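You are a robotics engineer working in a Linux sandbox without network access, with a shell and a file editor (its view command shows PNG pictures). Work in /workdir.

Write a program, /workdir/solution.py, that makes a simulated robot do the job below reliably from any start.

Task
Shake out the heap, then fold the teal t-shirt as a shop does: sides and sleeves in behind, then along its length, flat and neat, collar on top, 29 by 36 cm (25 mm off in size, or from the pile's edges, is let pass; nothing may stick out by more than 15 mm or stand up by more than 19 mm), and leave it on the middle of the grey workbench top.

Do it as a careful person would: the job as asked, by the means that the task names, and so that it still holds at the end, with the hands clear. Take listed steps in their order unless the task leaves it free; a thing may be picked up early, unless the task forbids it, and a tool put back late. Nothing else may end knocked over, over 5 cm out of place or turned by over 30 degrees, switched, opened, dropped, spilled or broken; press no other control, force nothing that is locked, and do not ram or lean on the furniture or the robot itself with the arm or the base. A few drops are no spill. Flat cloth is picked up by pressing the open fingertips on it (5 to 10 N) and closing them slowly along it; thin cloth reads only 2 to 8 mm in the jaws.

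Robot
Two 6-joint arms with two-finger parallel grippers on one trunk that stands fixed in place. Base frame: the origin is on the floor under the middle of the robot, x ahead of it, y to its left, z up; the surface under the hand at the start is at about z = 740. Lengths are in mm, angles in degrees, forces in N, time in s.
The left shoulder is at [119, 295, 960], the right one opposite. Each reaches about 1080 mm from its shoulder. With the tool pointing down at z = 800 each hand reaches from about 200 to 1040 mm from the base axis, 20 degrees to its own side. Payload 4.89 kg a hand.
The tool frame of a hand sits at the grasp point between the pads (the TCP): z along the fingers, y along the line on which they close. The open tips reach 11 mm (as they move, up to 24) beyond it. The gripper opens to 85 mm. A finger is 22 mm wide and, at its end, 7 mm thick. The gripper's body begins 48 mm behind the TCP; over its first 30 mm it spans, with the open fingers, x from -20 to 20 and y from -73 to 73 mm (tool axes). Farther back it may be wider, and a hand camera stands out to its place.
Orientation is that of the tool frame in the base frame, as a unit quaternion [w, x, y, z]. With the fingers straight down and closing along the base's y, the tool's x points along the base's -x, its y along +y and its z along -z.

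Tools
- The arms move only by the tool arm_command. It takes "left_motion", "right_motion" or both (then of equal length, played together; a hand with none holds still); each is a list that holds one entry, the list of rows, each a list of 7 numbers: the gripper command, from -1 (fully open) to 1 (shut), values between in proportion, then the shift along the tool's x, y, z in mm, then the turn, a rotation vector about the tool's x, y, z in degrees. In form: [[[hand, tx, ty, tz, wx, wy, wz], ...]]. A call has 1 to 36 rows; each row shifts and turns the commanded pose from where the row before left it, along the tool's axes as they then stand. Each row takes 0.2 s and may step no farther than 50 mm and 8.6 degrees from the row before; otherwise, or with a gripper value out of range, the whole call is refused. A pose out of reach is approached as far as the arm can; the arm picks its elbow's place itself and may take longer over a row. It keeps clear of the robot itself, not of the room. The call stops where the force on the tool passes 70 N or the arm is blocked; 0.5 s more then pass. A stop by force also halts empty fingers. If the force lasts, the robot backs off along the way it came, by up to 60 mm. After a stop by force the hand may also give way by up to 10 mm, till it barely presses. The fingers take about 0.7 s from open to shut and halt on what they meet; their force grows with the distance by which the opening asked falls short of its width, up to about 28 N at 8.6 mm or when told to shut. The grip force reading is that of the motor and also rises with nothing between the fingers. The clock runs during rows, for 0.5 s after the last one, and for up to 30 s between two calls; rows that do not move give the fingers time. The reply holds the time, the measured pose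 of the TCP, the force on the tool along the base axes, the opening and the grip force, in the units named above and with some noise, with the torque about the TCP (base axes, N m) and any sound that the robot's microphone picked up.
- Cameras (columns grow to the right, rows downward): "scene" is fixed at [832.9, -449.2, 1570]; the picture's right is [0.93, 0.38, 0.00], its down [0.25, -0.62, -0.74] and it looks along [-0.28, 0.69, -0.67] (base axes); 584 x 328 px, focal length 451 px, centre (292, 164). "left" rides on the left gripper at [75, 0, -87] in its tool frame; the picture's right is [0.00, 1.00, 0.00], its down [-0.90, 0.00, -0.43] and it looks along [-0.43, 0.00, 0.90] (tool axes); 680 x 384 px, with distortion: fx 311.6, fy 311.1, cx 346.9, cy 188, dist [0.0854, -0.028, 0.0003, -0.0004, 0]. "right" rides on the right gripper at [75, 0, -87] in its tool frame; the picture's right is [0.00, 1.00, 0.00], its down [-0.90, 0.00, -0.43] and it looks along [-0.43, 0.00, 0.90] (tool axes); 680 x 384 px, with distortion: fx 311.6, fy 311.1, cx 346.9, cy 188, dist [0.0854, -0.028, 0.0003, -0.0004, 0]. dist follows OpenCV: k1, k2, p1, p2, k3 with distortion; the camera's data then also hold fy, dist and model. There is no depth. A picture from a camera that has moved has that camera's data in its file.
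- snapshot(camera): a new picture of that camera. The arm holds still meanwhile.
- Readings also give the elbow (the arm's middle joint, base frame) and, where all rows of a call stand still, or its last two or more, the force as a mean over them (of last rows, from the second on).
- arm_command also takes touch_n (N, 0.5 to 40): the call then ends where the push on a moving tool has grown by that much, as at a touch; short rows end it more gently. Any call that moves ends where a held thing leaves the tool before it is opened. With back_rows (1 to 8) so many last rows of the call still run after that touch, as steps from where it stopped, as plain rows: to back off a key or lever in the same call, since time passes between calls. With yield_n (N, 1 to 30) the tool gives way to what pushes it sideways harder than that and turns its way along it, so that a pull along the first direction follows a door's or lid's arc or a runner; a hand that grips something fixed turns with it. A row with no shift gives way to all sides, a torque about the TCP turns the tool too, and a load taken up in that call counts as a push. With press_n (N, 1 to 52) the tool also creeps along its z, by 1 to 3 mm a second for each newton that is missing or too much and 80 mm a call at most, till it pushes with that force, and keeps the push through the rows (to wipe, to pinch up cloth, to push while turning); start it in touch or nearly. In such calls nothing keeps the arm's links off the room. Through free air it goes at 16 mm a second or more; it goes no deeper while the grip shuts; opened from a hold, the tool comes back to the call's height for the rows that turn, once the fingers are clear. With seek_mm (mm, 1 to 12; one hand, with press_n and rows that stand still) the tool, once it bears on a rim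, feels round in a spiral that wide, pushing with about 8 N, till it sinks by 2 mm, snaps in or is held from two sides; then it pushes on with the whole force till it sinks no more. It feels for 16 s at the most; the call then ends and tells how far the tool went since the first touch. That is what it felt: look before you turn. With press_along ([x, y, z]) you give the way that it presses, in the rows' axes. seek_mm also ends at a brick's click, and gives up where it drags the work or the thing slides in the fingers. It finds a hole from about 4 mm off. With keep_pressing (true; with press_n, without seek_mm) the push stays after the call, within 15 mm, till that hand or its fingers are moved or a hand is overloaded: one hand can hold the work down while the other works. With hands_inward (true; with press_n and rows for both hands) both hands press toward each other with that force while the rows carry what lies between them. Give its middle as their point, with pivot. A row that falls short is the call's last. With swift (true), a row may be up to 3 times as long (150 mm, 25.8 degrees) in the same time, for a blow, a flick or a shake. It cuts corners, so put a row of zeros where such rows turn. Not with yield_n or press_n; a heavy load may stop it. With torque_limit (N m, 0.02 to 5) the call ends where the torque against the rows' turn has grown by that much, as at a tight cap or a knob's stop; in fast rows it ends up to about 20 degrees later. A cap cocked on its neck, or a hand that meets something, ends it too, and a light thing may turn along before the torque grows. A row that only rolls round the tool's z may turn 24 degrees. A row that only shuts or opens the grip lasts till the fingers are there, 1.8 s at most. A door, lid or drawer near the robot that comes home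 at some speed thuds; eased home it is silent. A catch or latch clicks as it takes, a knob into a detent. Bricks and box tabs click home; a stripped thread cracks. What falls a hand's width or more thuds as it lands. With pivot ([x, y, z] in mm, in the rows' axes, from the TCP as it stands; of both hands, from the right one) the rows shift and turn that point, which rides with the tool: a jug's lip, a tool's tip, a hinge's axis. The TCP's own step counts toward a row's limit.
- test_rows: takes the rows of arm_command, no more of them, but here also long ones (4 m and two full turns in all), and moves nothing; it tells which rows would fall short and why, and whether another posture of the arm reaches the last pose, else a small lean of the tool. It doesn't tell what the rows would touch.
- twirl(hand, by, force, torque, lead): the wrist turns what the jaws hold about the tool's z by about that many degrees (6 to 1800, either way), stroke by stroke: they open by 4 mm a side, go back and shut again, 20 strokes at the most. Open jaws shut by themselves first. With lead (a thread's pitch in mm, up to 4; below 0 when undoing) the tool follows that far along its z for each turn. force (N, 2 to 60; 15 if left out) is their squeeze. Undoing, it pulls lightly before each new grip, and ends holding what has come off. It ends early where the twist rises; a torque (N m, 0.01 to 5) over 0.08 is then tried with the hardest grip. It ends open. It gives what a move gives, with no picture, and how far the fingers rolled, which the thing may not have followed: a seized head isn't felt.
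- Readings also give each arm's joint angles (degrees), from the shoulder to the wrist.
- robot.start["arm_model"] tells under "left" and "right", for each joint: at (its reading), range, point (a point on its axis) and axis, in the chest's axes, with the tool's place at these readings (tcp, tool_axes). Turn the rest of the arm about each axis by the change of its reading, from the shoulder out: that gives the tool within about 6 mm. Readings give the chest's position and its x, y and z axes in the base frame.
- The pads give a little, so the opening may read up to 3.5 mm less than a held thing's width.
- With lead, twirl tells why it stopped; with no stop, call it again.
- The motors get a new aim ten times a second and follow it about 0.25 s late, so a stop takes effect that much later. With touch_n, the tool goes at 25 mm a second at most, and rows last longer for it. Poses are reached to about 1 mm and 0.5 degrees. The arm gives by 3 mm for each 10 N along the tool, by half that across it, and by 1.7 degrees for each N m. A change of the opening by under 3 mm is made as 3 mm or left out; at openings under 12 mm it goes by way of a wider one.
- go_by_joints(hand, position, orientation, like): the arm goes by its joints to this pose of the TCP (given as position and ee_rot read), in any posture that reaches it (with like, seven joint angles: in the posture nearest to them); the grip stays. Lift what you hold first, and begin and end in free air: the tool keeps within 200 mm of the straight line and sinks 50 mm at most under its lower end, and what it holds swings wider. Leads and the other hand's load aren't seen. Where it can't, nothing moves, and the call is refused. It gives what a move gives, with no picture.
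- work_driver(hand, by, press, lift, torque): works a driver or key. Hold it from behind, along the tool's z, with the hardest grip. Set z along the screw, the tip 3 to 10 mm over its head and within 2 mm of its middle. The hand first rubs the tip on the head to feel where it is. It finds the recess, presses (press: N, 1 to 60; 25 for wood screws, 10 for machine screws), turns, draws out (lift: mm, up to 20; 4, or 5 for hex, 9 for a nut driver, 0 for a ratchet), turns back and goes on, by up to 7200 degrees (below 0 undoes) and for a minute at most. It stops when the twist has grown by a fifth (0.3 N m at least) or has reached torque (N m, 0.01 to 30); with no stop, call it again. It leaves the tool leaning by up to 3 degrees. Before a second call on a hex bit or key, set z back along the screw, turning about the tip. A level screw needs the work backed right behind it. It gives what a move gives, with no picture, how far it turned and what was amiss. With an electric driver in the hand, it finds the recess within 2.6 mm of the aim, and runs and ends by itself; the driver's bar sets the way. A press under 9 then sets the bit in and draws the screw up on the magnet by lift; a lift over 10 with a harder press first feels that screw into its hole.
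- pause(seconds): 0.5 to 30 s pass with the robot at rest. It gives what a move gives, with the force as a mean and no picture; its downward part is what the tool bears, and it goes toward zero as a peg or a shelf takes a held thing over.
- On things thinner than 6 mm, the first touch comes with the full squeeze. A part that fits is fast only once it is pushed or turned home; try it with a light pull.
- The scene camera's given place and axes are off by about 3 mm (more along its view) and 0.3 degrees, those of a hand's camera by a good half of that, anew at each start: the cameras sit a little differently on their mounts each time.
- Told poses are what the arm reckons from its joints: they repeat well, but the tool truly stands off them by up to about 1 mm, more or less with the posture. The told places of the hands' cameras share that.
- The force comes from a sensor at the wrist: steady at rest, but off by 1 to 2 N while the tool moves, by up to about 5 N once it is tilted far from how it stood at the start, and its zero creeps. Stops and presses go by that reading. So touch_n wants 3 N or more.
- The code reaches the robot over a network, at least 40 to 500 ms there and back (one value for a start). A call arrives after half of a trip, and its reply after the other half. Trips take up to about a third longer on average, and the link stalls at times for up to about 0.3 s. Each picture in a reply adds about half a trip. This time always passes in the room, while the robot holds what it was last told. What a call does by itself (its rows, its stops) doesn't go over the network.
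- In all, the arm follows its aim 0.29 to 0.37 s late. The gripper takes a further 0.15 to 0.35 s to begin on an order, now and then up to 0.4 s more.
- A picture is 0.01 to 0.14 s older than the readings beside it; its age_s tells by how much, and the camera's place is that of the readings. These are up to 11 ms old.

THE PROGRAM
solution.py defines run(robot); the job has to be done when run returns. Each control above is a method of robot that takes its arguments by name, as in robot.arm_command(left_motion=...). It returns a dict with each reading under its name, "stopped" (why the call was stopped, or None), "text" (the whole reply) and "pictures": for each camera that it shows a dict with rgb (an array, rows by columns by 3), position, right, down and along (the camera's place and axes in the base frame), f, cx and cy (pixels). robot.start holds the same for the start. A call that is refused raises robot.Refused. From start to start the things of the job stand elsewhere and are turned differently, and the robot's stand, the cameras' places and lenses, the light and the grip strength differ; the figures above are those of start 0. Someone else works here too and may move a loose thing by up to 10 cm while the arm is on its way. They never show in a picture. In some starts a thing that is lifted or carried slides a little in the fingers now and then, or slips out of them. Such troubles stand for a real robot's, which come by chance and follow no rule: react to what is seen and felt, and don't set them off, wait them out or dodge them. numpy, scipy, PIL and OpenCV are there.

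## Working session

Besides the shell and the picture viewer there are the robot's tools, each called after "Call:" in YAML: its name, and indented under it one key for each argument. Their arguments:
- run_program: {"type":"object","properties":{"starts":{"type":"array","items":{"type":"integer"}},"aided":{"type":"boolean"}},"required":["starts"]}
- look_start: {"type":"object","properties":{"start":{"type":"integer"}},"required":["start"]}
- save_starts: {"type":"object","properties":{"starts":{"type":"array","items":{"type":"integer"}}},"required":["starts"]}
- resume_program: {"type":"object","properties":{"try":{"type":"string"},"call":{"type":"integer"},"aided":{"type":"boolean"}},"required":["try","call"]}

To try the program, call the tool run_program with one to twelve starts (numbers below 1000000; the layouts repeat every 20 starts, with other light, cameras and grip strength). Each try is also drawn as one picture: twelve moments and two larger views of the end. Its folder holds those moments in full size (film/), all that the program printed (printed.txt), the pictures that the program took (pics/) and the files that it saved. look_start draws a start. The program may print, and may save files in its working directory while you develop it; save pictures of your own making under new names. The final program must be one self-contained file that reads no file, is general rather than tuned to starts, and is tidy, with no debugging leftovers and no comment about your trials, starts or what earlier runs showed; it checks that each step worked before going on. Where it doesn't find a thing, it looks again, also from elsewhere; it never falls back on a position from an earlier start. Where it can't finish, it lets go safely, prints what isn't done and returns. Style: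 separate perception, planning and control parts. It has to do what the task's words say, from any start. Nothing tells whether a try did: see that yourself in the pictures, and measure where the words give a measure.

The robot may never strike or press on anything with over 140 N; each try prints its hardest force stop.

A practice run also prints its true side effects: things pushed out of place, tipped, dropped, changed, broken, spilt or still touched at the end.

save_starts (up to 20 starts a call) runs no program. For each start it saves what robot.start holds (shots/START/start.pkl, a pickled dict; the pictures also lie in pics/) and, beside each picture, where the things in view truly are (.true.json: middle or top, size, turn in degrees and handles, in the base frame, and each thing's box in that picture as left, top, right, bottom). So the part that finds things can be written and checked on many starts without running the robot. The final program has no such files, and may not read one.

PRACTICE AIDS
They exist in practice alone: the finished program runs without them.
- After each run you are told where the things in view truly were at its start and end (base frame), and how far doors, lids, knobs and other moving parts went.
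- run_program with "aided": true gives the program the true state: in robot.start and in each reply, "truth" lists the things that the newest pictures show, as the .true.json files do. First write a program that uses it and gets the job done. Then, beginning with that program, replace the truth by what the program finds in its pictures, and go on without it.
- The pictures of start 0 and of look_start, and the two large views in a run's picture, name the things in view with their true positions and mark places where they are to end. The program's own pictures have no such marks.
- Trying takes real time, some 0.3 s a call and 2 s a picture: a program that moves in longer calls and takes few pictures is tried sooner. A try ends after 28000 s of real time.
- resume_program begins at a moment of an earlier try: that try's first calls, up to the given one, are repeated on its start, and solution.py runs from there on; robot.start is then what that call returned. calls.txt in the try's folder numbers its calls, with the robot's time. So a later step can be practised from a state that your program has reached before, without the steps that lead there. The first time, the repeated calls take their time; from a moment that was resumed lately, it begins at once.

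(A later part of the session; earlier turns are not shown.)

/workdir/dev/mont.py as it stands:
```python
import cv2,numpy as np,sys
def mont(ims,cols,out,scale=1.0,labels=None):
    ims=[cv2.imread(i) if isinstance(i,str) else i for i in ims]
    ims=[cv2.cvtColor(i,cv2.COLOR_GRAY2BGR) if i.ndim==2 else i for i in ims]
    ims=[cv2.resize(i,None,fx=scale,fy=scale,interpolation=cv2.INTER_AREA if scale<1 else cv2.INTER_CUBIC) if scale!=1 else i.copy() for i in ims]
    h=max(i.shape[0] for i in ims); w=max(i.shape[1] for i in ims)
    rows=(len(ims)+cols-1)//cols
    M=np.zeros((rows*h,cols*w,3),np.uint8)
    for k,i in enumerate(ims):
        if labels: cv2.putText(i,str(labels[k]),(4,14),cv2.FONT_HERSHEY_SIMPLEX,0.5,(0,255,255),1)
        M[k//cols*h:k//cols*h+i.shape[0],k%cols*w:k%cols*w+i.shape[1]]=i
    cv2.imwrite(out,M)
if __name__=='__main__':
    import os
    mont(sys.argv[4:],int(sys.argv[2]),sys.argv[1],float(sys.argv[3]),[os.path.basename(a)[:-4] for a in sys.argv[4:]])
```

View /tmp/m.png

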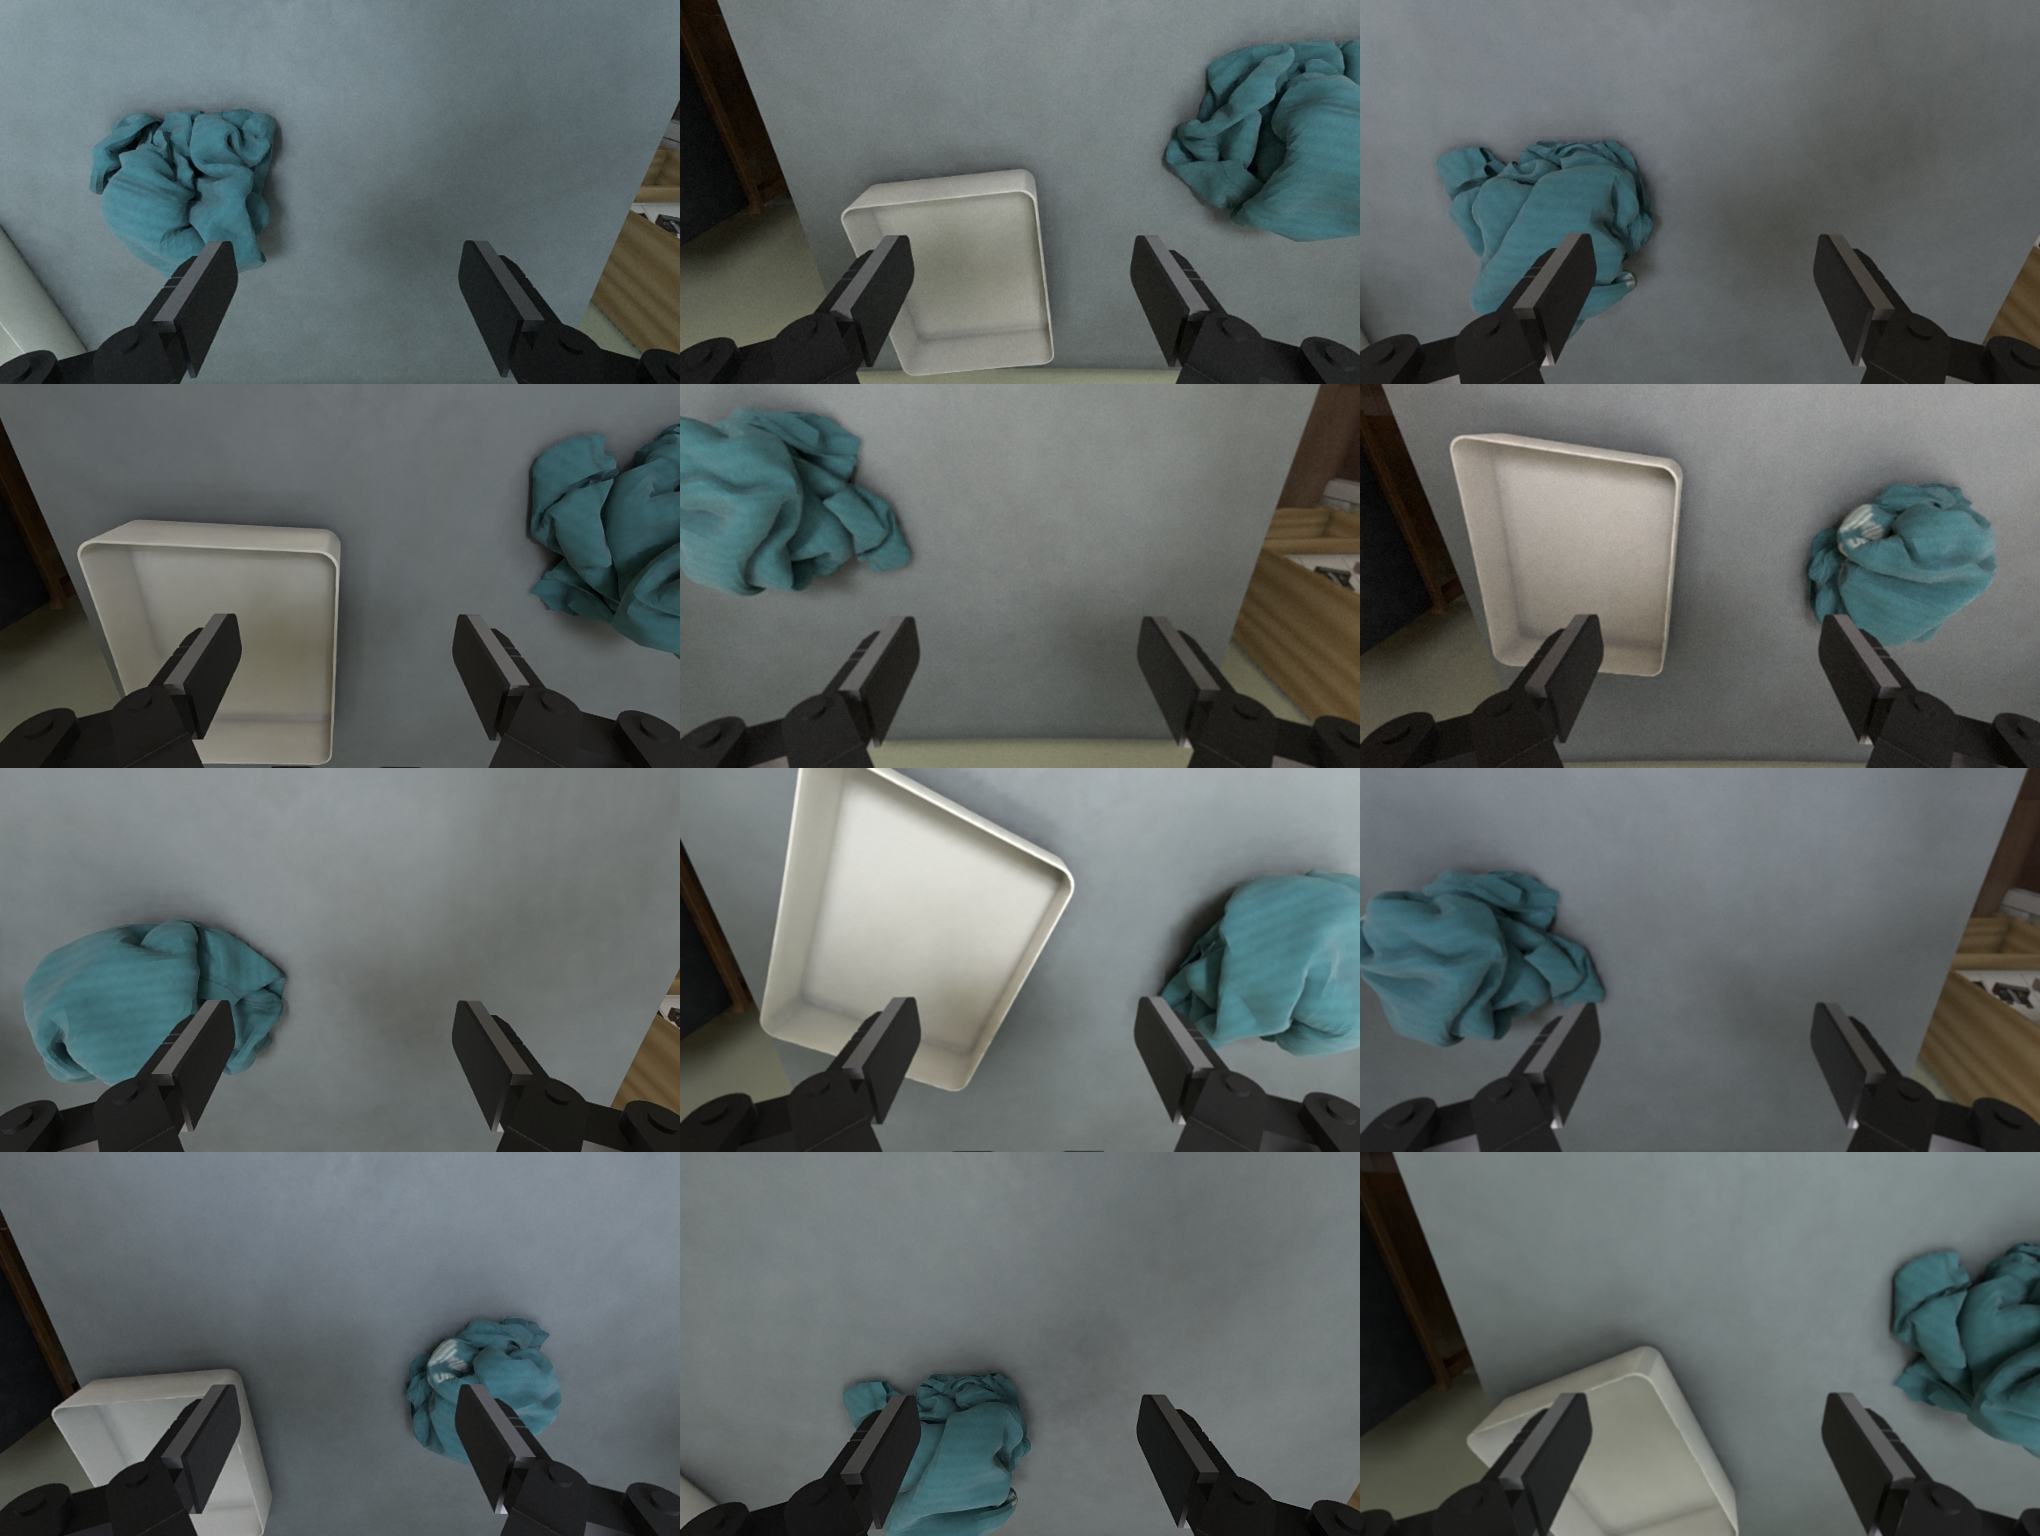

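Call:
look_start:
  start: 6

```text
time: 0.0
left_position: [410.7, 435.2, 996.6]
left_ee_rot: [0.001, 0.0, 1.0, 0.0]
left_wrist_force: [0.0, 0.0, 0.0]
left_moment: [0.0, 0.0, 0.0]
left_width: 85.0
left_grasp_force: 0.2
left_joint angles: [-24.9, -20.5, 0.0, 128.3, 107.8, 90.0, -24.9]
left_elbow: [-72.0, 351.0, 1358.1]
right_position: [560.6, -7.9, 1012.8]
right_ee_rot: [0.001, 0.0, 1.0, 0.0]
right_wrist_force: [0.0, 0.0, 0.0]
right_moment: [0.0, 0.0, 0.0]
right_width: 85.0
right_grasp_force: 0.0
right_joint angles: [27.5, 21.4, 0.0, 83.5, 105.0, 90.0, 27.5]
right_elbow: [194.9, -342.0, 1356.0]
chest position: [0.0, 0.2, 959.9]
chest axes: [[1.0, 0.0, 0.0], [0.0, 1.0, 0.0], [0.0, 0.0, 1.0]]
pictures: runs/002_start6/pics/000_scene.png, runs/002_start6/pics/000_right.png, runs/002_start6/pics/000_left.png
```

View /workdir/runs/002_start6/pics/000_scene.png

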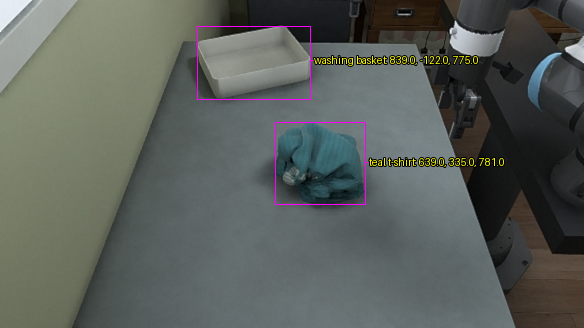

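```bash
cd /workdir; python3 -c "import mujoco; print(mujoco.__version__)"; ls runs runs/*; lscpu | head -20
```

```text
3.10.0
runs:
002_start6

runs/002_start6:
pics
bash: lscpu: command not found
```

```bash
cd /workdir; cat > solution.py <<'E'
import time, os, sys, pickle
import numpy as np
from scipy.spatial.transform import Rotation as Rot

def pose(r, h):
    q = r[h + '_ee_rot']
    return np.array(r[h + '_position'], float), Rot.from_quat([q[1], q[2], q[3], q[0]])

def rows(p0, R0, p1, R1, g, step=45):
    n = max(1, int(np.ceil(max(np.linalg.norm(p1 - p0) / step, (R0.inv() * R1).magnitude() / np.radians(8)))))
    out = []
    d = (R0.inv() * R1).as_rotvec() / n
    R = R0
    for i in range(n):
        out.append([g, *R.inv().apply((p1 - p0) / n).tolist(), *np.degrees(d).tolist()])
        R = R * Rot.from_rotvec(d)
    return out

def run(robot):
    print(os.getcwd(), sys.version)
    r = robot.start
    print(r.get('truth'))
    c = np.array([t for t in r['truth'] if 'shirt' in t['name']][0]['centre'])
    def go(h, p, R=None, g=-1, step=45, **kw):
        nonlocal r
        p0, R0 = pose(r, h)
        t = time.time()
        r = robot.arm_command(**{h + '_motion': [rows(p0, R0, np.array(p, float), R if R is not None else R0, g, step)]}, **kw)
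        print('call %.1fs' % (time.time() - t), r['time'], list(r.get('pictures', {})), r['stopped'], r[h + '_position'], r[h + '_wrist_force'], r[h + '_width'], r[h + '_grasp_force'], flush=True)
    def snap(cam):
        t = time.time()
        s = robot.snapshot(camera=cam)
        print('snap %.1fs' % (time.time() - t), s.get('time'), s.get('truth'), list(s), flush=True)
    go('left', [c[0], c[1], 950])
    print(r['text'])
    snap('left')
    go('left', [c[0], c[1], 800], step=20)
    snap('scene')
    go('left', [c[0], c[1], 800], g=1)
    print(r['text'])
    go('left', [c[0], c[1], 1100], g=1)
    snap('scene')
    go('left', [c[0], c[1] + 100, 1550], g=1)
    snap('scene')
    p0, R0 = pose(r, 'right')
    go('right', [550, -250, 1200], Rot.from_euler('x', 80, degrees=True) * R0 * Rot.from_euler('z', 90, degrees=True))
    snap('right')
    snap('left')
    snap('scene')
E
```

```text
(no output)
```

Call:
run_program:
  starts: [6]
  aided: true

```text
start 6: the program ran to its end; ended at 19 s after 13 calls; force stops 0; side effects: shirt is still touched; picture: runs/003_start6/film.png
truly, at the start (base frame, mm): teal t-shirt middle [639.0, 335.0, 781.0], its own corners (two of the hem, then the upper outer ends) [[544.0, 322.0, 749.0], [647.0, 357.0, 741.0], [553.0, 228.0, 748.0], [564.0, 399.0, 741.0]], the middle of its top edge [745.0, 301.0, 744.0], 12% lying open; washing basket middle [839.0, -122.0, 775.0], turned -157.0 degrees
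truly, at the end (base frame, mm): middle of the grey workbench top top [655.0, 310.0, 740.0], turned -90.0 degrees; teal t-shirt middle [634.0, 413.0, 1258.0], its own corners (two of the hem, then the upper outer ends) [[531.0, 362.0, 1196.0], [651.0, 395.0, 1288.0], [634.0, 380.0, 1098.0], [540.0, 438.0, 1071.0]], the middle of its top edge [659.0, 451.0, 1080.0], 9% lying open
0, 'foot_top_z': [740.0, 810.0]}] ['stopped', 'text', 'taken', 'truth', 'pictures']
call 20.4s 14.4 [] None [639.4, 401.8, 1391.6] [0.2, 0.3, -1.5] 14.3 37.9
snap 1.4s None [{'name': 'middle of the grey workbench top', 'top': [655.0, 310.0, 740.0], 'size': [700.0, 700.0], 'yaw': -90.0}, {'name': 'teal t-shirt', 'centre': [633.0, 411.0, 1258.0], 'corners': [[537.0, 338.0, 1216.0], [723.0, 360.0, 1377.0], [709.0, 447.0, 1074.0], [553.0, 474.0, 1090.0]], 'top_z': 1418.0, 'own_corners': [[532.0, 358.0, 1197.0], [651.0, 394.0, 1288.0], [629.0, 373.0, 1099.0], [535.0, 431.0, 1072.0]], 'lies_open': 0.09, 'neck': [655.0, 444.0, 1079.0]}, {'name': 'washing basket', 'centre': [839.0, -122.0, 775.0], 'size': [300.0, 232.0, 70.0], 'yaw': -157.0, 'tilt': 0, 'foot_top_z': [740.0, 810.0]}] ['stopped', 'text', 'taken', 'truth', 'pictures']
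call 30.6s 18.3 [] None [550.5, -251.0, 1200.1] [0.9, 2.2, -4.6] 85.0 0.1
snap 2.1s None [{'name': 'middle of the grey workbench top', 'top': [655.0, 310.0, 740.0], 'size': [700.0, 700.0], 'yaw': -90.0}, {'name': 'teal t-shirt', 'centre': [634.0, 413.0, 1259.0], 'corners': [[535.0, 342.0, 1215.0], [723.0, 359.0, 1378.0], [695.0, 469.0, 1059.0], [542.0, 463.0, 1086.0]], 'top_z': 1418.0, 'own_corners': [[530.0, 362.0, 1197.0], [651.0, 395.0, 1288.0], [634.0, 381.0, 1098.0], [541.0, 439.0, 1071.0]], 'lies_open': 0.09, 'neck': [659.0, 451.0, 1080.0]}] ['stopped', 'text', 'taken', 'truth', 'pictures']
snap 1.9s None [{'name': 'middle of the grey workbench top', 'top': [655.0, 310.0, 740.0], 'size': [700.0, 700.0], 'yaw': -90.0}, {'name': 'teal t-shirt', 'centre': [634.0, 413.0, 1258.0], 'corners': [[536.0, 342.0, 1215.0], [723.0, 359.0, 1378.0], [713.0, 450.0, 1076.0], [559.0, 481.0, 1090.0]], 'top_z': 1418.0, 'own_corners': [[531.0, 362.0, 1196.0], [651.0, 395.0, 1288.0], [634.0, 380.0, 1098.0], [541.0, 438.0, 1070.0]], 'lies_open': 0.09, 'neck': [659.0, 451.0, 1080.0]}] ['stopped', 'text', 'taken', 'truth', 'pictures']
snap 1.7s None [{'name': 'middle of the grey workbench top', 'top': [655.0, 310.0, 740.0], 'size': [700.0, 700.0], 'yaw': -90.0}, {'name': 'teal t-shirt', 'centre': [634.0, 413.0, 1258.0], 'corners': [[537.0, 342.0, 1214.0], [723.0, 359.0, 1378.0], [713.0, 450.0, 1076.0], [559.0, 480.0, 1091.0]], 'top_z': 1418.0, 'own_corners': [[532.0, 363.0, 1196.0], [651.0, 395.0, 1288.0], [634.0, 380.0, 1098.0], [540.0, 438.0, 1071.0]], 'lies_open': 0.09, 'neck': [659.0, 451.0, 1080.0]}] ['stopped', 'text', 'taken', 'truth', 'pictures']
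```

```bash
cd /workdir; ls -R runs/003_start6; cat runs/003_start6/calls.txt; cut -c1-300 runs/003_start6/printed.txt
```

```text
runs/003_start6:
calls.txt
film
film.png
pics
printed.txt
solution.py

runs/003_start6/film:
00_0s.png
01_6s.png
02_6s.png
03_6s.png
04_12s.png
05_12s.png
06_12s.png
07_12s.png
08_15s.png
09_19s.png
10_19s.png
11_19s.png

runs/003_start6/pics:
000_left.json
000_left.png
000_right.json
000_right.png
000_scene.json
000_scene.png
002_left.json
002_left.png
005_scene.json
005_scene.png
009_scene.json
009_scene.png
011_scene.json
011_scene.png
013_right.json
013_right.png
014_left.json
014_left.png
015_scene.json
015_scene.png
1 2.8 s arm_command
2 2.9 s snapshot
3 6.2 s arm_command
4 6.2 s snapshot
5 9.8 s arm_command
6 11.9 s arm_command
7 12.0 s snapshot
8 14.4 s arm_command
9 14.5 s snapshot
10 18.3 s arm_command
11 18.3 s snapshot
12 18.4 s snapshot
13 18.6 s snapshot
/workdir/runs/003_start6 3.13.15 (main, Aug  5 2026, 12:25:43) [GCC 15.3.0]
[{'name': 'teal t-shirt', 'centre': [639.0, 335.0, 781.0], 'corners': [[564.0, 206.0, 749.0], [742.0, 265.0, 749.0], [704.0, 420.0, 798.0], [539.0, 399.0, 748.0]], 'top_z': 871.0, 'own_corners': [[544.0, 322.0, 749.0], [647.0, 357.0, 741.0], [553.0, 228.0, 748.0], [564.0, 399.0, 741.0]], 'lies_open'
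call 1.1s 2.8 [] None [639.2, 335.3, 949.9] [0.0, 0.2, 0.0] 85.0 0.2
time: 2.8
left_position: [639.2, 335.3, 949.9]
left_ee_rot: [0.001, 0.0, 1.0, 0.0]
left_wrist_force: [0.0, 0.2, 0.0]
left_moment: [-0.03, -0.01, 0.0]
left_width: 85.0
left_grasp_force: 0.2
left_joint angles: [-4.9, 16.3, 0.0, 100.4, 116.7, 90.0, -4.9]
left_elbow: [179.0, 422.8, 1367.9]
right_position: [560.7, -8.2, 1012.8]
right_ee_rot: [0.001, 0.0, 1.0, 0.0]
right_wrist_force: [0.2, 0.4, -0.1]
right_moment: [-0.05, 0.02, -0.01]
right_width: 85.0
right_grasp_force: 0.0
right_joint angles: [27.5, 21.4, 0.0, 83.5, 105.0, 90.0, 27.5]
right_elbow: [194.2, -342.0, 1356.1]
left joints allow a turn about the tool's z of: [170.0, -180.0]
chest position: [0.0, 0.2, 959.9]
chest axes: [[1.0, 0.0, 0.0], [0.0, 1.0, 0.0], [0.0, 0.0, 1.0]]
snap 0.9s None [{'name': 'teal t-shirt', 'centre': [639.0, 335.0, 781.0], 'corners': [[564.0, 206.0, 749.0], [742.0, 265.0, 749.0], [704.0, 420.0, 798.0], [539.0, 399.0, 748.0]], 'top_z': 871.0, 'own_corners': [[544.0, 322.0, 749.0], [647.0, 357.0, 741.0], [553.0, 228.0, 748.0], [564.0, 399.0, 741.0
call 12.8s 6.2 [] None [638.5, 335.1, 800.5] [-0.3, 0.1, 1.6] 85.0 0.1
snap 1.6s None [{'name': 'teal t-shirt', 'centre': [640.0, 335.0, 774.0], 'corners': [[564.0, 205.0, 749.0], [742.0, 264.0, 749.0], [704.0, 418.0, 800.0], [539.0, 399.0, 748.0]], 'top_z': 854.0, 'own_corners': [[544.0, 322.0, 749.0], [647.0, 357.0, 741.0], [553.0, 227.0, 748.0], [564.0, 399.0, 741.0
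call 42.2s 9.8 [] None [639.1, 335.0, 800.2] [-0.4, -0.5, 2.2] 14.7 37.8
time: 9.8
left_position: [639.1, 335.0, 800.2]
left_ee_rot: [0.002, 0.002, 1.0, 0.001]
left_wrist_force: [-0.4, -0.5, 2.2]
left_moment: [0.03, -0.06, -0.03]
left_width: 14.7
left_grasp_force: 37.8
left_joint angles: [-4.9, 28.9, 0.0, 108.8, 138.0, 90.0, -5.0]
left_elbow: [265.0, 430.0, 1332.2]
right_position: [560.6, -8.0, 1012.8]
right_ee_rot: [0.001, 0.0, 1.0, 0.0]
right_wrist_force: [0.5, 0.2, 0.0]
right_moment: [-0.03, 0.05, -0.01]
right_width: 85.0
right_grasp_force: 0.0
right_joint angles: [27.5, 21.4, 0.0, 83.5, 105.0, 90.0, 27.5]
right_elbow: [194.2, -342.1, 1356.1]
left joints allow a turn about the tool's z of: [170.0, -180.0]
chest position: [0.0, 0.2, 959.9]
chest axes: [[1.0, 0.0, 0.0], [0.0, 1.0, 0.0], [0.0, 0.0, 1.0]]
call 21.2s 11.9 [] None [639.5, 336.1, 1099.3] [-0.3, -0.1, -1.7] 14.3 37.5
snap 1.9s None [{'name': 'teal t-shirt', 'centre': [633.0, 347.0, 966.0], 'corners': [[673.0, 275.0, 817.0], [737.0, 337.0, 1075.0], [600.0, 447.0, 797.0], [515.0, 323.0, 907.0]], 'top_z': 1125.0, 'own_corners': [[532.0, 295.0, 904.0], [650.0, 330.0, 995.0], [631.0, 312.0, 806.0], [539.0, 370.0, 779
call 20.4s 14.4 [] None [639.4, 401.8, 1391.6] [0.2, 0.3, -1.5] 14.3 37.9
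snap 1.4s None [{'name': 'middle of the grey workbench top', 'top': [655.0, 310.0, 740.0], 'size': [700.0, 700.0], 'yaw': -90.0}, {'name': 'teal t-shirt', 'centre': [633.0, 411.0, 1258.0], 'corners': [[537.0, 338.0, 1216.0], [723.0, 360.0, 1377.0], [709.0, 447.0, 1074.0], [553.0, 474.0, 1090.0]], 't
call 30.6s 18.3 [] None [550.5, -251.0, 1200.1] [0.9, 2.2, -4.6] 85.0 0.1
snap 2.1s None [{'name': 'middle of the grey workbench top', 'top': [655.0, 310.0, 740.0], 'size': [700.0, 700.0], 'yaw': -90.0}, {'name': 'teal t-shirt', 'centre': [634.0, 413.0, 1259.0], 'corners': [[535.0, 342.0, 1215.0], [723.0, 359.0, 1378.0], [695.0, 469.0, 1059.0], [542.0, 463.0, 1086.0]], 't
snap 1.9s None [{'name': 'middle of the grey workbench top', 'top': [655.0, 310.0, 740.0], 'size': [700.0, 700.0], 'yaw': -90.0}, {'name': 'teal t-shirt', 'centre': [634.0, 413.0, 1258.0], 'corners': [[536.0, 342.0, 1215.0], [723.0, 359.0, 1378.0], [713.0, 450.0, 1076.0], [559.0, 481.0, 1090.0]], 't
snap 1.7s None [{'name': 'middle of the grey workbench top', 'top': [655.0, 310.0, 740.0], 'size': [700.0, 700.0], 'yaw': -90.0}, {'name': 'teal t-shirt', 'centre': [634.0, 413.0, 1258.0], 'corners': [[537.0, 342.0, 1214.0], [723.0, 359.0, 1378.0], [713.0, 450.0, 1076.0], [559.0, 480.0, 1091.0]], 't
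```

View /workdir/runs/003_start6/film.png

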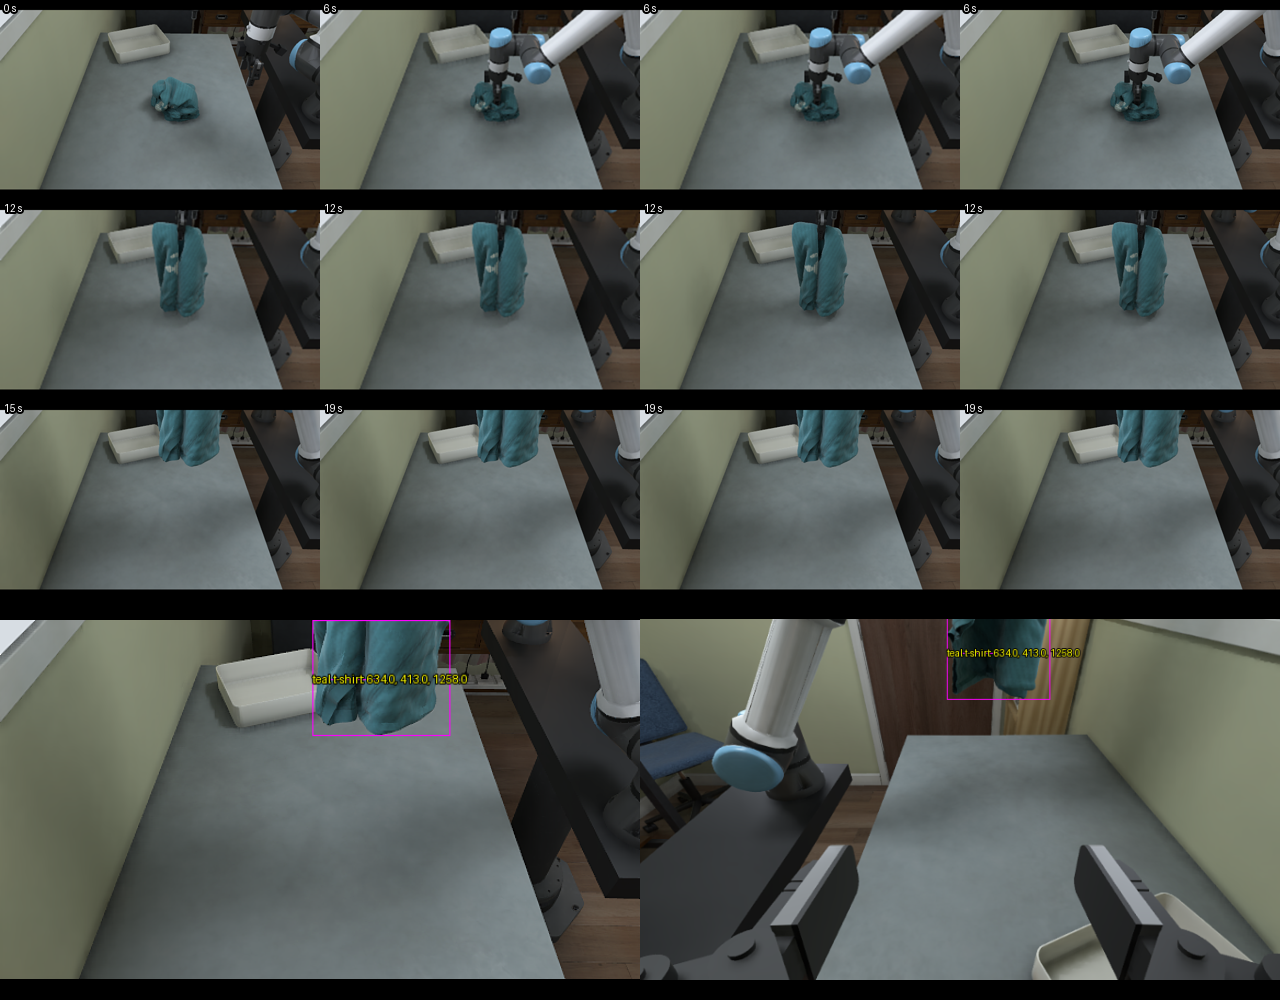

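```bash
cd /workdir; cat > dev/lib0.py <<'E'
import time, os, sys, pickle, json
import numpy as np, cv2
from scipy.spatial.transform import Rotation as Rot
A=lambda *a: np.array(a[0] if len(a)==1 else a,float)
def unit(v): return v/np.linalg.norm(v)
def frame(z,x):
    z=unit(A(z)); x=A(x); x=unit(x-z*(x@z)); return np.stack([x,np.cross(z,x),z],1)
def down(yaw):
    return frame([0,0,-1],[-np.cos(np.radians(yaw)),-np.sin(np.radians(yaw)),0])
def rv(R): return Rot.from_matrix(R).as_rotvec()
def Rv(v): return Rot.from_rotvec(v).as_matrix()
def tip(w): 
    return 24-56.9+np.sqrt(57.15**2-(w/2-5.4)**2)
def gcmd(w): return float(np.clip(1-2*w/85,-1,1))
class Bot:
    def __init__(s,robot):
        s.robot=robot; s.r=robot.start; s.t0=time.time(); s.n=0
        s.truth=s.r.get('truth')
        if 'left_width' not in s.r: s.r=robot.pause(seconds=0.5)
        s.g={h:(1.0 if s.r[h+'_grasp_force']>10 else gcmd(s.r[h+'_width'])) for h in('left','right')}
    def pose(s,h):
        q=s.r[h+'_ee_rot']; return A(s.r[h+'_position']),Rot.from_quat([q[1],q[2],q[3],q[0]]).as_matrix()
    def shirt(s): return [t for t in s.truth if 'shirt' in t['name']][0]
    def call(s,rows,**kw):
        t=time.time(); t0=s.r['time']
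        s.r=s.robot.arm_command(**{h+'_motion':[v] for h,v in rows.items()},**kw)
        if s.r.get('truth'): s.truth=s.r['truth']
        print('[%4.0f] call %.0fs sim %.1f (+%.1f, %d rows) %s'%(time.time()-s.t0,time.time()-t,s.r['time'],s.r['time']-t0,len(list(rows.values())[0]),s.r['stopped'] or ''),kw or '',*['%s %s F%s w%.1f'%(h[0],s.r[h+'_position'],s.r[h+'_wrist_force'],s.r[h+'_width']) for h in rows],flush=True)
        ex=[l for l in s.r['text'].split('\n') if not l.startswith(('left_','right_','time','chest','left joints','right joints'))]
        if ex: print('      ',ex)
    def play(s,paths,**kw):
        """paths: hand -> list of (p,R,g), one per row"""
        n=len(list(paths.values())[0])
        for k in range(0,n,36):
            rows={}
            for h,path in paths.items():
                p,R=s.pose(h); out=[]
                for p1,R1,g in path[k:k+36]:
                    out.append([float(g),*(R.T@(p1-p)).tolist(),*np.degrees(rv(R.T@R1)).tolist()]); p,R=p1,R1
                rows[h]=out; s.g[h]=g
            s.call(rows,**kw)
    def go(s,*legs,step=45,**kw):
        """each leg: dict hand->(p,R,g), optional 'step' or 'n'"""
        hands=[h for h in('left','right') if any(h in l for l in legs)]
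        cur={h:(*s.pose(h),s.g[h]) for h in hands}; paths={h:[] for h in hands}
        for l in legs:
            nxt={}
            for h in hands:
                t=list(l.get(h,()))+[None]*3
                nxt[h]=tuple(c if v is None else (A(v) if i==0 else v) for i,(c,v) in enumerate(zip(cur[h],t)))
            st=l.get('step',step); ang=24 if kw.get('swift') else 8
            n=l.get('n') or max(1,int(np.ceil(max(max(np.linalg.norm(nxt[h][0]-cur[h][0])/st,np.degrees(np.linalg.norm(rv(cur[h][1].T@nxt[h][1])))/ang) for h in hands))))
            for h in hands:
                (p0,R0,g0),(p1,R1,g1)=cur[h],nxt[h]
                paths[h]+=[(p0+(p1-p0)*i/n,R0@Rv(rv(R0.T@R1)*i/n),g0+(g1-g0)*i/n if l.get('ramp') else g1) for i in range(1,n+1)]
            cur=nxt
        s.play(paths,**kw)
    def snap(s,cam,tag=''):
        r=s.robot.snapshot(camera=cam); s.n+=1
        if r.get('truth'): s.truth=r['truth']
        pic=r['pictures'][cam]
        pickle.dump(dict(pic=pic,truth=r.get('truth'),state={k:v for k,v in s.r.items() if k not in('pictures','text')},cam=cam,tag=tag),open('s%03d_%s.pkl'%(s.n,cam),'wb'))
        sh=[t for t in (r.get('truth') or []) if 'shirt' in t['name']]
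        print('   snap',s.n,cam,tag,{k:v for k,v in sh[0].items() if k not in('name','corners')} if sh else '',flush=True)
        return pic
def look(eye,at,up):
    """tool pose that puts the hand camera at eye looking at 'at', picture's up toward 'up'"""
    al=unit(A(at)-A(eye)); dn=-A(up); dn=unit(dn-al*(dn@al)); rt=np.cross(dn,al)
    C=np.stack([rt,dn,al],1); T=np.array([[0,1,0],[-.9023,0,-.4311],[-.4311,0,.9023]]).T
    R=C@T.T; return A(eye)-R@A(75,0,-87),R
E
cat > solution.py <<'E'
import sys; sys.path.insert(0,'/workdir/dev')
from lib0 import *
def pinch(b,h,xy,R,w=50):
    z=740+tip(w)
    b.go({h:([*xy,z+90],R,gcmd(w))},{h:([*xy,z+8],)},swift=True,step=100)
    b.go({h:([*xy,z+6],),'n':3},press_n=7)
    p,_=b.pose(h)
    b.go({h:(p,None,1),'n':6,'ramp':1},{h:(p,),'n':2},press_n=7)
def run(robot):
    b=Bot(robot); print(time.time())
    oc=A(b.shirt()['own_corners'])
    a,c=sorted(oc[2:],key=lambda p:-p[1])
    pinch(b,'left',a[:2],down(0))
    b.go({'left':([a[0],a[1]+120,850],)})
    b.snap('scene'); oc=A(b.shirt()['own_corners']); c=min(oc[2:],key=lambda p:p[1])
    pinch(b,'right',c[:2]+A(0,5),down(0))
    b.snap('scene')
    b.go({'left':([550,500,1000],),'right':([550,50,1000],)},{'left':([500,560,1400],frame([1,0,-1],[-1,0,-1])),'right':([500,-60,1400],frame([1,0,-1],[-1,0,-1]))},swift=True,step=90)
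    b.snap('scene')
    b.go({'left':([500,700,1400],),'right':([500,-200,1400],)},touch_n=4)
    b.snap('scene'); b.snap('left'); b.snap('right')
    print(time.time())
E
```

```text
(no output)
```

Call:
run_program:
  starts: [6,1,2]
  aided: true

```text
start 6: the program ran to its end; ended at 18 s after 15 calls; force stops 0; side effects: shirt is still touched; picture: runs/004_start6/film.png
truly, at the start (base frame, mm): teal t-shirt middle [639.0, 335.0, 781.0], its own corners (two of the hem, then the upper outer ends) [[544.0, 322.0, 749.0], [647.0, 357.0, 741.0], [553.0, 228.0, 748.0], [564.0, 399.0, 741.0]], the middle of its top edge [745.0, 301.0, 744.0], 12% lying open; washing basket middle [839.0, -122.0, 775.0], turned -157.0 degrees
truly, at the end (base frame, mm): middle of the grey workbench top top [655.0, 310.0, 740.0], turned -90.0 degrees; teal t-shirt middle [534.0, 362.0, 1291.0], its own corners (two of the hem, then the upper outer ends) [[549.0, 552.0, 1055.0], [534.0, 237.0, 1013.0], [510.0, -55.0, 1390.0], [592.0, 583.0, 1197.0]], the middle of its top edge [545.0, 277.0, 1252.0], 12% lying open
7} l [563.0, 399.4, 779.1] F[-0.2, -1.6, 7.5] w7.3
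[  94] call 22s sim 7.3 (+1.5, 4 rows)   l [564.2, 519.3, 847.9] F[0.4, -0.3, 0.0] w6.3
   snap 1 scene  {'centre': [625.0, 396.0, 781.0], 'top_z': 864.0, 'own_corners': [[537.0, 324.0, 747.0], [634.0, 384.0, 741.0], [574.0, 228.0, 749.0], [578.0, 534.0, 741.0]], 'lies_open': 0.14, 'neck': [736.0, 353.0, 744.0]}
[ 112] call 15s sim 8.9 (+1.6, 4 rows)  {'swift': True} r [573.8, 232.6, 769.4] F[-0.1, 0.0, 0.5] w50.0
[ 125] call 13s sim 10.2 (+1.3, 3 rows)  {'press_n': 7} r [574.3, 233.7, 761.8] F[-1.3, 0.7, 7.9] w50.8
[ 158] call 34s sim 13.6 (+3.4, 8 rows)  {'press_n': 7} r [574.6, 234.0, 765.9] F[0.6, 1.1, 6.4] w3.1
   snap 2 scene  {'centre': [625.0, 396.0, 781.0], 'top_z': 863.0, 'own_corners': [[537.0, 324.0, 747.0], [634.0, 384.0, 741.0], [575.0, 233.0, 751.0], [578.0, 534.0, 741.0]], 'lies_open': 0.14, 'neck': [736.0, 353.0, 744.0]}
[ 200] call 39s sim 16.3 (+2.7, 9 rows)  {'swift': True} l [501.5, 556.6, 1401.1] F[-1.2, -18.4, -1.4] w7.3 r [499.5, -51.5, 1399.0] F[-2.8, 17.1, -1.5] w5.2
   snap 3 scene  {'centre': [533.0, 363.0, 1290.0], 'top_z': 1425.0, 'own_corners': [[552.0, 556.0, 1056.0], [518.0, 239.0, 1011.0], [510.0, -53.0, 1389.0], [591.0, 583.0, 1195.0]], 'lies_open': 0.12, 'neck': [544.0, 280.0, 1249.0]}
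[ 217] call 15s sim 17.7 (+1.4, 4 rows) stopped in row 1 (right hand): the force on the tool changed by as much as was asked; the commanded pose now lies on the row's line, as far along as the tool got {'touch_n': 4} l [500.8, 556.1, 1401.6] F[-1.0, -16.8, -1.2] w7.3 r [499.2, -53.3, 1400.6] F[-2.6, 16.1, -1.0] w5.2
       ["stopped in row 1 (right hand): the force on the tool changed by as much as was asked; the commanded pose now lies on the row's line, as far along as the tool got"]
   snap 4 scene  {'centre': [534.0, 362.0, 1291.0], 'top_z': 1424.0, 'own_corners': [[549.0, 553.0, 1056.0], [531.0, 238.0, 1013.0], [510.0, -55.0, 1390.0], [589.0, 583.0, 1197.0]], 'lies_open': 0.12, 'neck': [548.0, 277.0, 1253.0]}
   snap 5 left  {'centre': [534.0, 361.0, 1291.0], 'top_z': 1425.0, 'own_corners': [[550.0, 553.0, 1056.0], [531.0, 235.0, 1014.0], [510.0, -55.0, 1390.0], [590.0, 582.0, 1197.0]], 'lies_open': 0.12, 'neck': [550.0, 277.0, 1253.0]}
   snap 6 right  {'centre': [534.0, 362.0, 1291.0], 'top_z': 1424.0, 'own_corners': [[549.0, 552.0, 1055.0], [534.0, 237.0, 1013.0], [510.0, -55.0, 1390.0], [592.0, 582.0, 1197.0]], 'lies_open': 0.12, 'neck': [547.0, 277.0, 1252.0]}
1798361027.8290813

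start 1: the program ran to its end; ended at 29 s after 15 calls; force stops 0; side effects: shirt is still touched; picture: runs/004_start1/film.png
truly, at the start (base frame, mm): teal t-shirt middle [589.0, 285.0, 781.0], its own corners (two of the hem, then the upper outer ends) [[494.0, 272.0, 749.0], [597.0, 307.0, 741.0], [503.0, 178.0, 748.0], [514.0, 349.0, 741.0]], the middle of its top edge [695.0, 250.0, 744.0], 12% lying open; washing basket middle [735.0, -160.0, 775.0], turned 178.0 degrees
truly, at the end (base frame, mm): middle of the grey workbench top top [605.0, 260.0, 740.0], turned -90.0 degrees; teal t-shirt middle [533.0, 361.0, 1293.0], its own corners (two of the hem, then the upper outer ends) [[557.0, 524.0, 1055.0], [517.0, 247.0, 1017.0], [511.0, -56.0, 1390.0], [589.0, 581.0, 1210.0]], the middle of its top edge [548.0, 285.0, 1261.0], 12% lying open
': 7} l [513.1, 350.1, 778.9] F[0.0, -0.4, 6.5] w7.6
[ 202] call 29s sim 18.1 (+2.3, 4 rows)   l [513.1, 468.4, 847.1] F[0.4, -0.4, -0.3] w5.2
   snap 1 scene  {'centre': [573.0, 352.0, 780.0], 'top_z': 858.0, 'own_corners': [[481.0, 283.0, 748.0], [581.0, 341.0, 741.0], [521.0, 184.0, 749.0], [519.0, 483.0, 741.0]], 'lies_open': 0.14, 'neck': [684.0, 310.0, 744.0]}
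[ 223] call 19s sim 19.7 (+1.6, 4 rows)  {'swift': True} r [520.4, 189.6, 769.3] F[0.1, 0.0, 0.0] w50.4
[ 241] call 17s sim 21.1 (+1.4, 3 rows)  {'press_n': 7} r [521.5, 190.2, 762.0] F[-1.8, 0.9, 8.8] w50.8
[ 271] call 30s sim 24.4 (+3.3, 8 rows)  {'press_n': 7} r [522.1, 189.6, 766.1] F[0.9, 1.5, 7.3] w3.2
   snap 2 scene  {'centre': [573.0, 352.0, 780.0], 'top_z': 858.0, 'own_corners': [[481.0, 283.0, 748.0], [581.0, 341.0, 741.0], [522.0, 189.0, 751.0], [519.0, 483.0, 741.0]], 'lies_open': 0.14, 'neck': [684.0, 311.0, 744.0]}
[ 301] call 28s sim 27.1 (+2.7, 9 rows)  {'swift': True} l [498.6, 550.7, 1402.3] F[0.8, -19.7, -1.1] w7.2 r [500.4, -52.6, 1398.8] F[-3.2, 20.4, 0.5] w4.8
   snap 3 scene  {'centre': [529.0, 362.0, 1292.0], 'top_z': 1425.0, 'own_corners': [[551.0, 529.0, 1053.0], [484.0, 249.0, 1018.0], [511.0, -55.0, 1389.0], [584.0, 586.0, 1207.0]], 'lies_open': 0.14, 'neck': [546.0, 285.0, 1257.0]}
[ 316] call 13s sim 28.6 (+1.5, 4 rows) stopped in row 1 (right hand): the force on the tool changed by as much as was asked; the commanded pose now lies on the row's line, as far along as the tool got {'touch_n': 4} l [497.6, 550.4, 1403.7] F[0.6, -18.6, -0.5] w6.8 r [498.8, -54.4, 1399.6] F[-3.6, 19.5, 1.1] w4.8
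       ["stopped in row 1 (right hand): the force on the tool changed by as much as was asked; the commanded pose now lies on the row's line, as far along as the tool got"]
   snap 4 scene  {'centre': [532.0, 361.0, 1293.0], 'top_z': 1426.0, 'own_corners': [[557.0, 522.0, 1055.0], [507.0, 247.0, 1016.0], [510.0, -56.0, 1389.0], [584.0, 580.0, 1208.0]], 'lies_open': 0.11, 'neck': [544.0, 285.0, 1260.0]}
   snap 5 left  {'centre': [533.0, 361.0, 1293.0], 'top_z': 1426.0, 'own_corners': [[558.0, 524.0, 1055.0], [514.0, 246.0, 1017.0], [510.0, -56.0, 1390.0], [587.0, 581.0, 1209.0]], 'lies_open': 0.11, 'neck': [548.0, 285.0, 1261.0]}
   snap 6 right  {'centre': [533.0, 361.0, 1293.0], 'top_z': 1426.0, 'own_corners': [[558.0, 523.0, 1055.0], [519.0, 246.0, 1016.0], [511.0, -56.0, 1390.0], [589.0, 581.0, 1210.0]], 'lies_open': 0.12, 'neck': [548.0, 285.0, 1261.0]}
1798361124.1300325

start 2: the program ran to its end; ended at 30 s after 15 calls; force stops 0; side effects: shirt is still touched; picture: runs/004_start2/film.png
truly, at the start (base frame, mm): teal t-shirt middle [651.0, 105.0, 781.0], its own corners (two of the hem, then the upper outer ends) [[746.0, 117.0, 749.0], [643.0, 83.0, 741.0], [738.0, 212.0, 748.0], [726.0, 40.0, 741.0]], the middle of its top edge [545.0, 139.0, 744.0], 12% lying open; washing basket middle [647.0, -302.0, 775.0], turned 173.0 degrees
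truly, at the end (base frame, mm): middle of the grey workbench top top [655.0, 110.0, 740.0], turned -90.0 degrees; teal t-shirt middle [508.0, 132.0, 1266.0], its own corners (two of the hem, then the upper outer ends) [[524.0, -68.0, 1047.0], [526.0, 256.0, 994.0], [510.0, 556.0, 1385.0], [491.0, -89.0, 1172.0]], the middle of its top edge [475.0, 217.0, 1221.0], 15% lying open
own_corners': [[748.0, 117.0, 749.0], [643.0, 86.0, 741.0], [734.0, 331.0, 828.0], [727.0, 40.0, 741.0]], 'lies_open': 0.14, 'neck': [549.0, 155.0, 744.0]}
[ 107] call 23s sim 13.1 (+2.2, 5 rows)  {'swift': True} r [727.5, 47.0, 774.6] F[-0.4, 1.1, 11.6] w51.7
[ 129] call 23s sim 14.8 (+1.7, 3 rows) stopped in row 3 (right hand): the held thing left the tool; the commanded pose is now the measured one {'press_n': 7} r [727.7, 45.6, 775.5] F[-0.5, 0.1, 6.0] w51.3
       ['stopped in row 3 (right hand): the held thing left the tool; the commanded pose is now the measured one']
[ 252] call 122s sim 23.7 (+8.9, 8 rows)  {'press_n': 7} r [727.9, 46.7, 777.3] F[-0.3, 1.2, 6.9] w7.5
   snap 2 scene  {'centre': [666.0, 131.0, 775.0], 'top_z': 855.0, 'own_corners': [[753.0, 118.0, 746.0], [643.0, 86.0, 741.0], [734.0, 332.0, 828.0], [727.0, 38.0, 741.0]], 'lies_open': 0.14, 'neck': [549.0, 155.0, 744.0]}
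[ 290] call 34s sim 27.4 (+3.7, 9 rows)  {'swift': True} l [499.1, 554.4, 1400.1] F[-0.8, -19.1, -2.7] w2.7 r [500.0, -52.8, 1398.7] F[-2.1, 17.8, 0.4] w8.8
   snap 3 scene  {'centre': [510.0, 134.0, 1264.0], 'top_z': 1402.0, 'own_corners': [[539.0, -68.0, 1045.0], [524.0, 254.0, 989.0], [510.0, 555.0, 1385.0], [492.0, -89.0, 1170.0]], 'lies_open': 0.15, 'neck': [474.0, 218.0, 1218.0]}
[ 303] call 11s sim 29.2 (+1.8, 4 rows) stopped in row 1 (left hand): the force on the tool changed by as much as was asked; the commanded pose now lies on the row's line, as far along as the tool got {'touch_n': 4} l [499.0, 556.3, 1400.0] F[-0.8, -19.1, -2.3] w2.4 r [499.6, -55.8, 1400.4] F[-1.5, 18.2, 0.7] w8.8
       ["stopped in row 1 (left hand): the force on the tool changed by as much as was asked; the commanded pose now lies on the row's line, as far along as the tool got"]
   snap 4 scene  {'centre': [508.0, 132.0, 1266.0], 'top_z': 1404.0, 'own_corners': [[524.0, -63.0, 1047.0], [523.0, 255.0, 993.0], [511.0, 556.0, 1385.0], [493.0, -87.0, 1172.0]], 'lies_open': 0.14, 'neck': [474.0, 216.0, 1221.0]}
   snap 5 left  {'centre': [508.0, 132.0, 1266.0], 'top_z': 1403.0, 'own_corners': [[527.0, -66.0, 1047.0], [523.0, 255.0, 994.0], [511.0, 556.0, 1385.0], [492.0, -89.0, 1172.0]], 'lies_open': 0.15, 'neck': [472.0, 217.0, 1222.0]}
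   snap 6 right  {'centre': [508.0, 132.0, 1266.0], 'top_z': 1403.0, 'own_corners': [[527.0, -70.0, 1047.0], [526.0, 254.0, 994.0], [511.0, 556.0, 1385.0], [492.0, -91.0, 1172.0]], 'lies_open': 0.15, 'neck': [475.0, 217.0, 1221.0]}
1798361114.0771062
```

```bash
cd /workdir; for s in 6 1 2; do head -8 runs/004_start$s/printed.txt | cut -c1-250; done; python3 dev/mont.py /tmp/m.png 3 1 runs/004_start{6,1,2}/pics/0{1,2}*{left,right}.png $(for s in 6 1 2; do ls runs/004_start$s/pics/*scene.png | tail -1; done) 2>&1 | tail -1; ls runs/004_start6/pics
```

```text
1798360803.5242941
[  10] call 10s sim 1.5 (+1.5, 4 rows)  {'swift': True} l [564.8, 398.2, 773.8] F[-3.1, -3.4, 17.2] w52.1
[  27] call 17s sim 2.8 (+1.3, 3 rows)  {'press_n': 7} l [564.0, 398.9, 774.6] F[-1.2, -3.1, 14.3] w51.4
[  73] call 45s sim 5.8 (+3.0, 8 rows)  {'press_n': 7} l [563.0, 399.4, 779.1] F[-0.2, -1.6, 7.5] w7.3
[  94] call 22s sim 7.3 (+1.5, 4 rows)   l [564.2, 519.3, 847.9] F[0.4, -0.3, 0.0] w6.3
   snap 1 scene  {'centre': [625.0, 396.0, 781.0], 'top_z': 864.0, 'own_corners': [[537.0, 324.0, 747.0], [634.0, 384.0, 741.0], [574.0, 228.0, 749.0], [578.0, 534.0, 741.0]], 'lies_open': 0.14, 'neck': [736.0, 353.0, 744.0]}
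[ 112] call 15s sim 8.9 (+1.6, 4 rows)  {'swift': True} r [573.8, 232.6, 769.4] F[-0.1, 0.0, 0.5] w50.0
[ 125] call 13s sim 10.2 (+1.3, 3 rows)  {'press_n': 7} r [574.3, 233.7, 761.8] F[-1.3, 0.7, 7.9] w50.8
1798360802.0817242
[  10] call 10s sim 1.3 (+1.3, 3 rows)  {'swift': True} l [514.8, 348.5, 774.0] F[-1.1, -3.0, 16.7] w52.0
[  28] call 18s sim 2.7 (+1.4, 3 rows)  {'press_n': 7} l [513.4, 348.9, 774.1] F[1.5, -3.5, 13.1] w52.0
[ 173] call 145s sim 15.8 (+13.1, 8 rows)  {'press_n': 7} l [513.1, 350.1, 778.9] F[0.0, -0.4, 6.5] w7.6
[ 202] call 29s sim 18.1 (+2.3, 4 rows)   l [513.1, 468.4, 847.1] F[0.4, -0.4, -0.3] w5.2
   snap 1 scene  {'centre': [573.0, 352.0, 780.0], 'top_z': 858.0, 'own_corners': [[481.0, 283.0, 748.0], [581.0, 341.0, 741.0], [521.0, 184.0, 749.0], [519.0, 483.0, 741.0]], 'lies_open': 0.14, 'neck': [684.0, 310.0, 744.0]}
[ 223] call 19s sim 19.7 (+1.6, 4 rows)  {'swift': True} r [520.4, 189.6, 769.3] F[0.1, 0.0, 0.0] w50.4
[ 241] call 17s sim 21.1 (+1.4, 3 rows)  {'press_n': 7} r [521.5, 190.2, 762.0] F[-1.8, 0.9, 8.8] w50.8
1798360802.0824223
[  12] call 12s sim 2.8 (+2.8, 5 rows)  {'swift': True} l [737.5, 212.7, 768.2] F[-0.4, -0.4, 0.3] w50.3
[  23] call 11s sim 4.3 (+1.5, 3 rows)  {'press_n': 7} l [738.6, 211.9, 762.8] F[-1.8, -0.8, 9.4] w51.3
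[  56] call 32s sim 8.2 (+3.9, 8 rows)  {'press_n': 7} l [738.8, 211.7, 766.7] F[1.0, -0.5, 6.5] w2.4
[  81] call 25s sim 10.9 (+2.7, 4 rows)   l [737.4, 331.2, 847.0] F[0.2, -0.3, -0.1] w2.0
   snap 1 scene  {'centre': [660.0, 132.0, 782.0], 'top_z': 859.0, 'own_corners': [[748.0, 117.0, 749.0], [643.0, 86.0, 741.0], [734.0, 331.0, 828.0], [727.0, 40.0, 741.0]], 'lies_open': 0.14, 'neck': [549.0, 155.0, 744.0]}
[ 107] call 23s sim 13.1 (+2.2, 5 rows)  {'swift': True} r [727.5, 47.0, 774.6] F[-0.4, 1.1, 11.6] w51.7
[ 129] call 23s sim 14.8 (+1.7, 3 rows) stopped in row 3 (right hand): the held thing left the tool; the commanded pose is now the measured one {'press_n': 7} r [727.7, 45.6, 775.5] F[-0.5, 0.1, 6.0] w51.3
AttributeError: 'NoneType' object has no attribute 'ndim'
000_left.json
000_left.png
000_right.json
000_right.png
000_scene.json
000_scene.png
006_scene.json
006_scene.png
011_scene.json
011_scene.png
013_scene.json
013_scene.png
015_scene.json
015_scene.png
016_left.json
016_left.png
017_right.json
017_right.png
```

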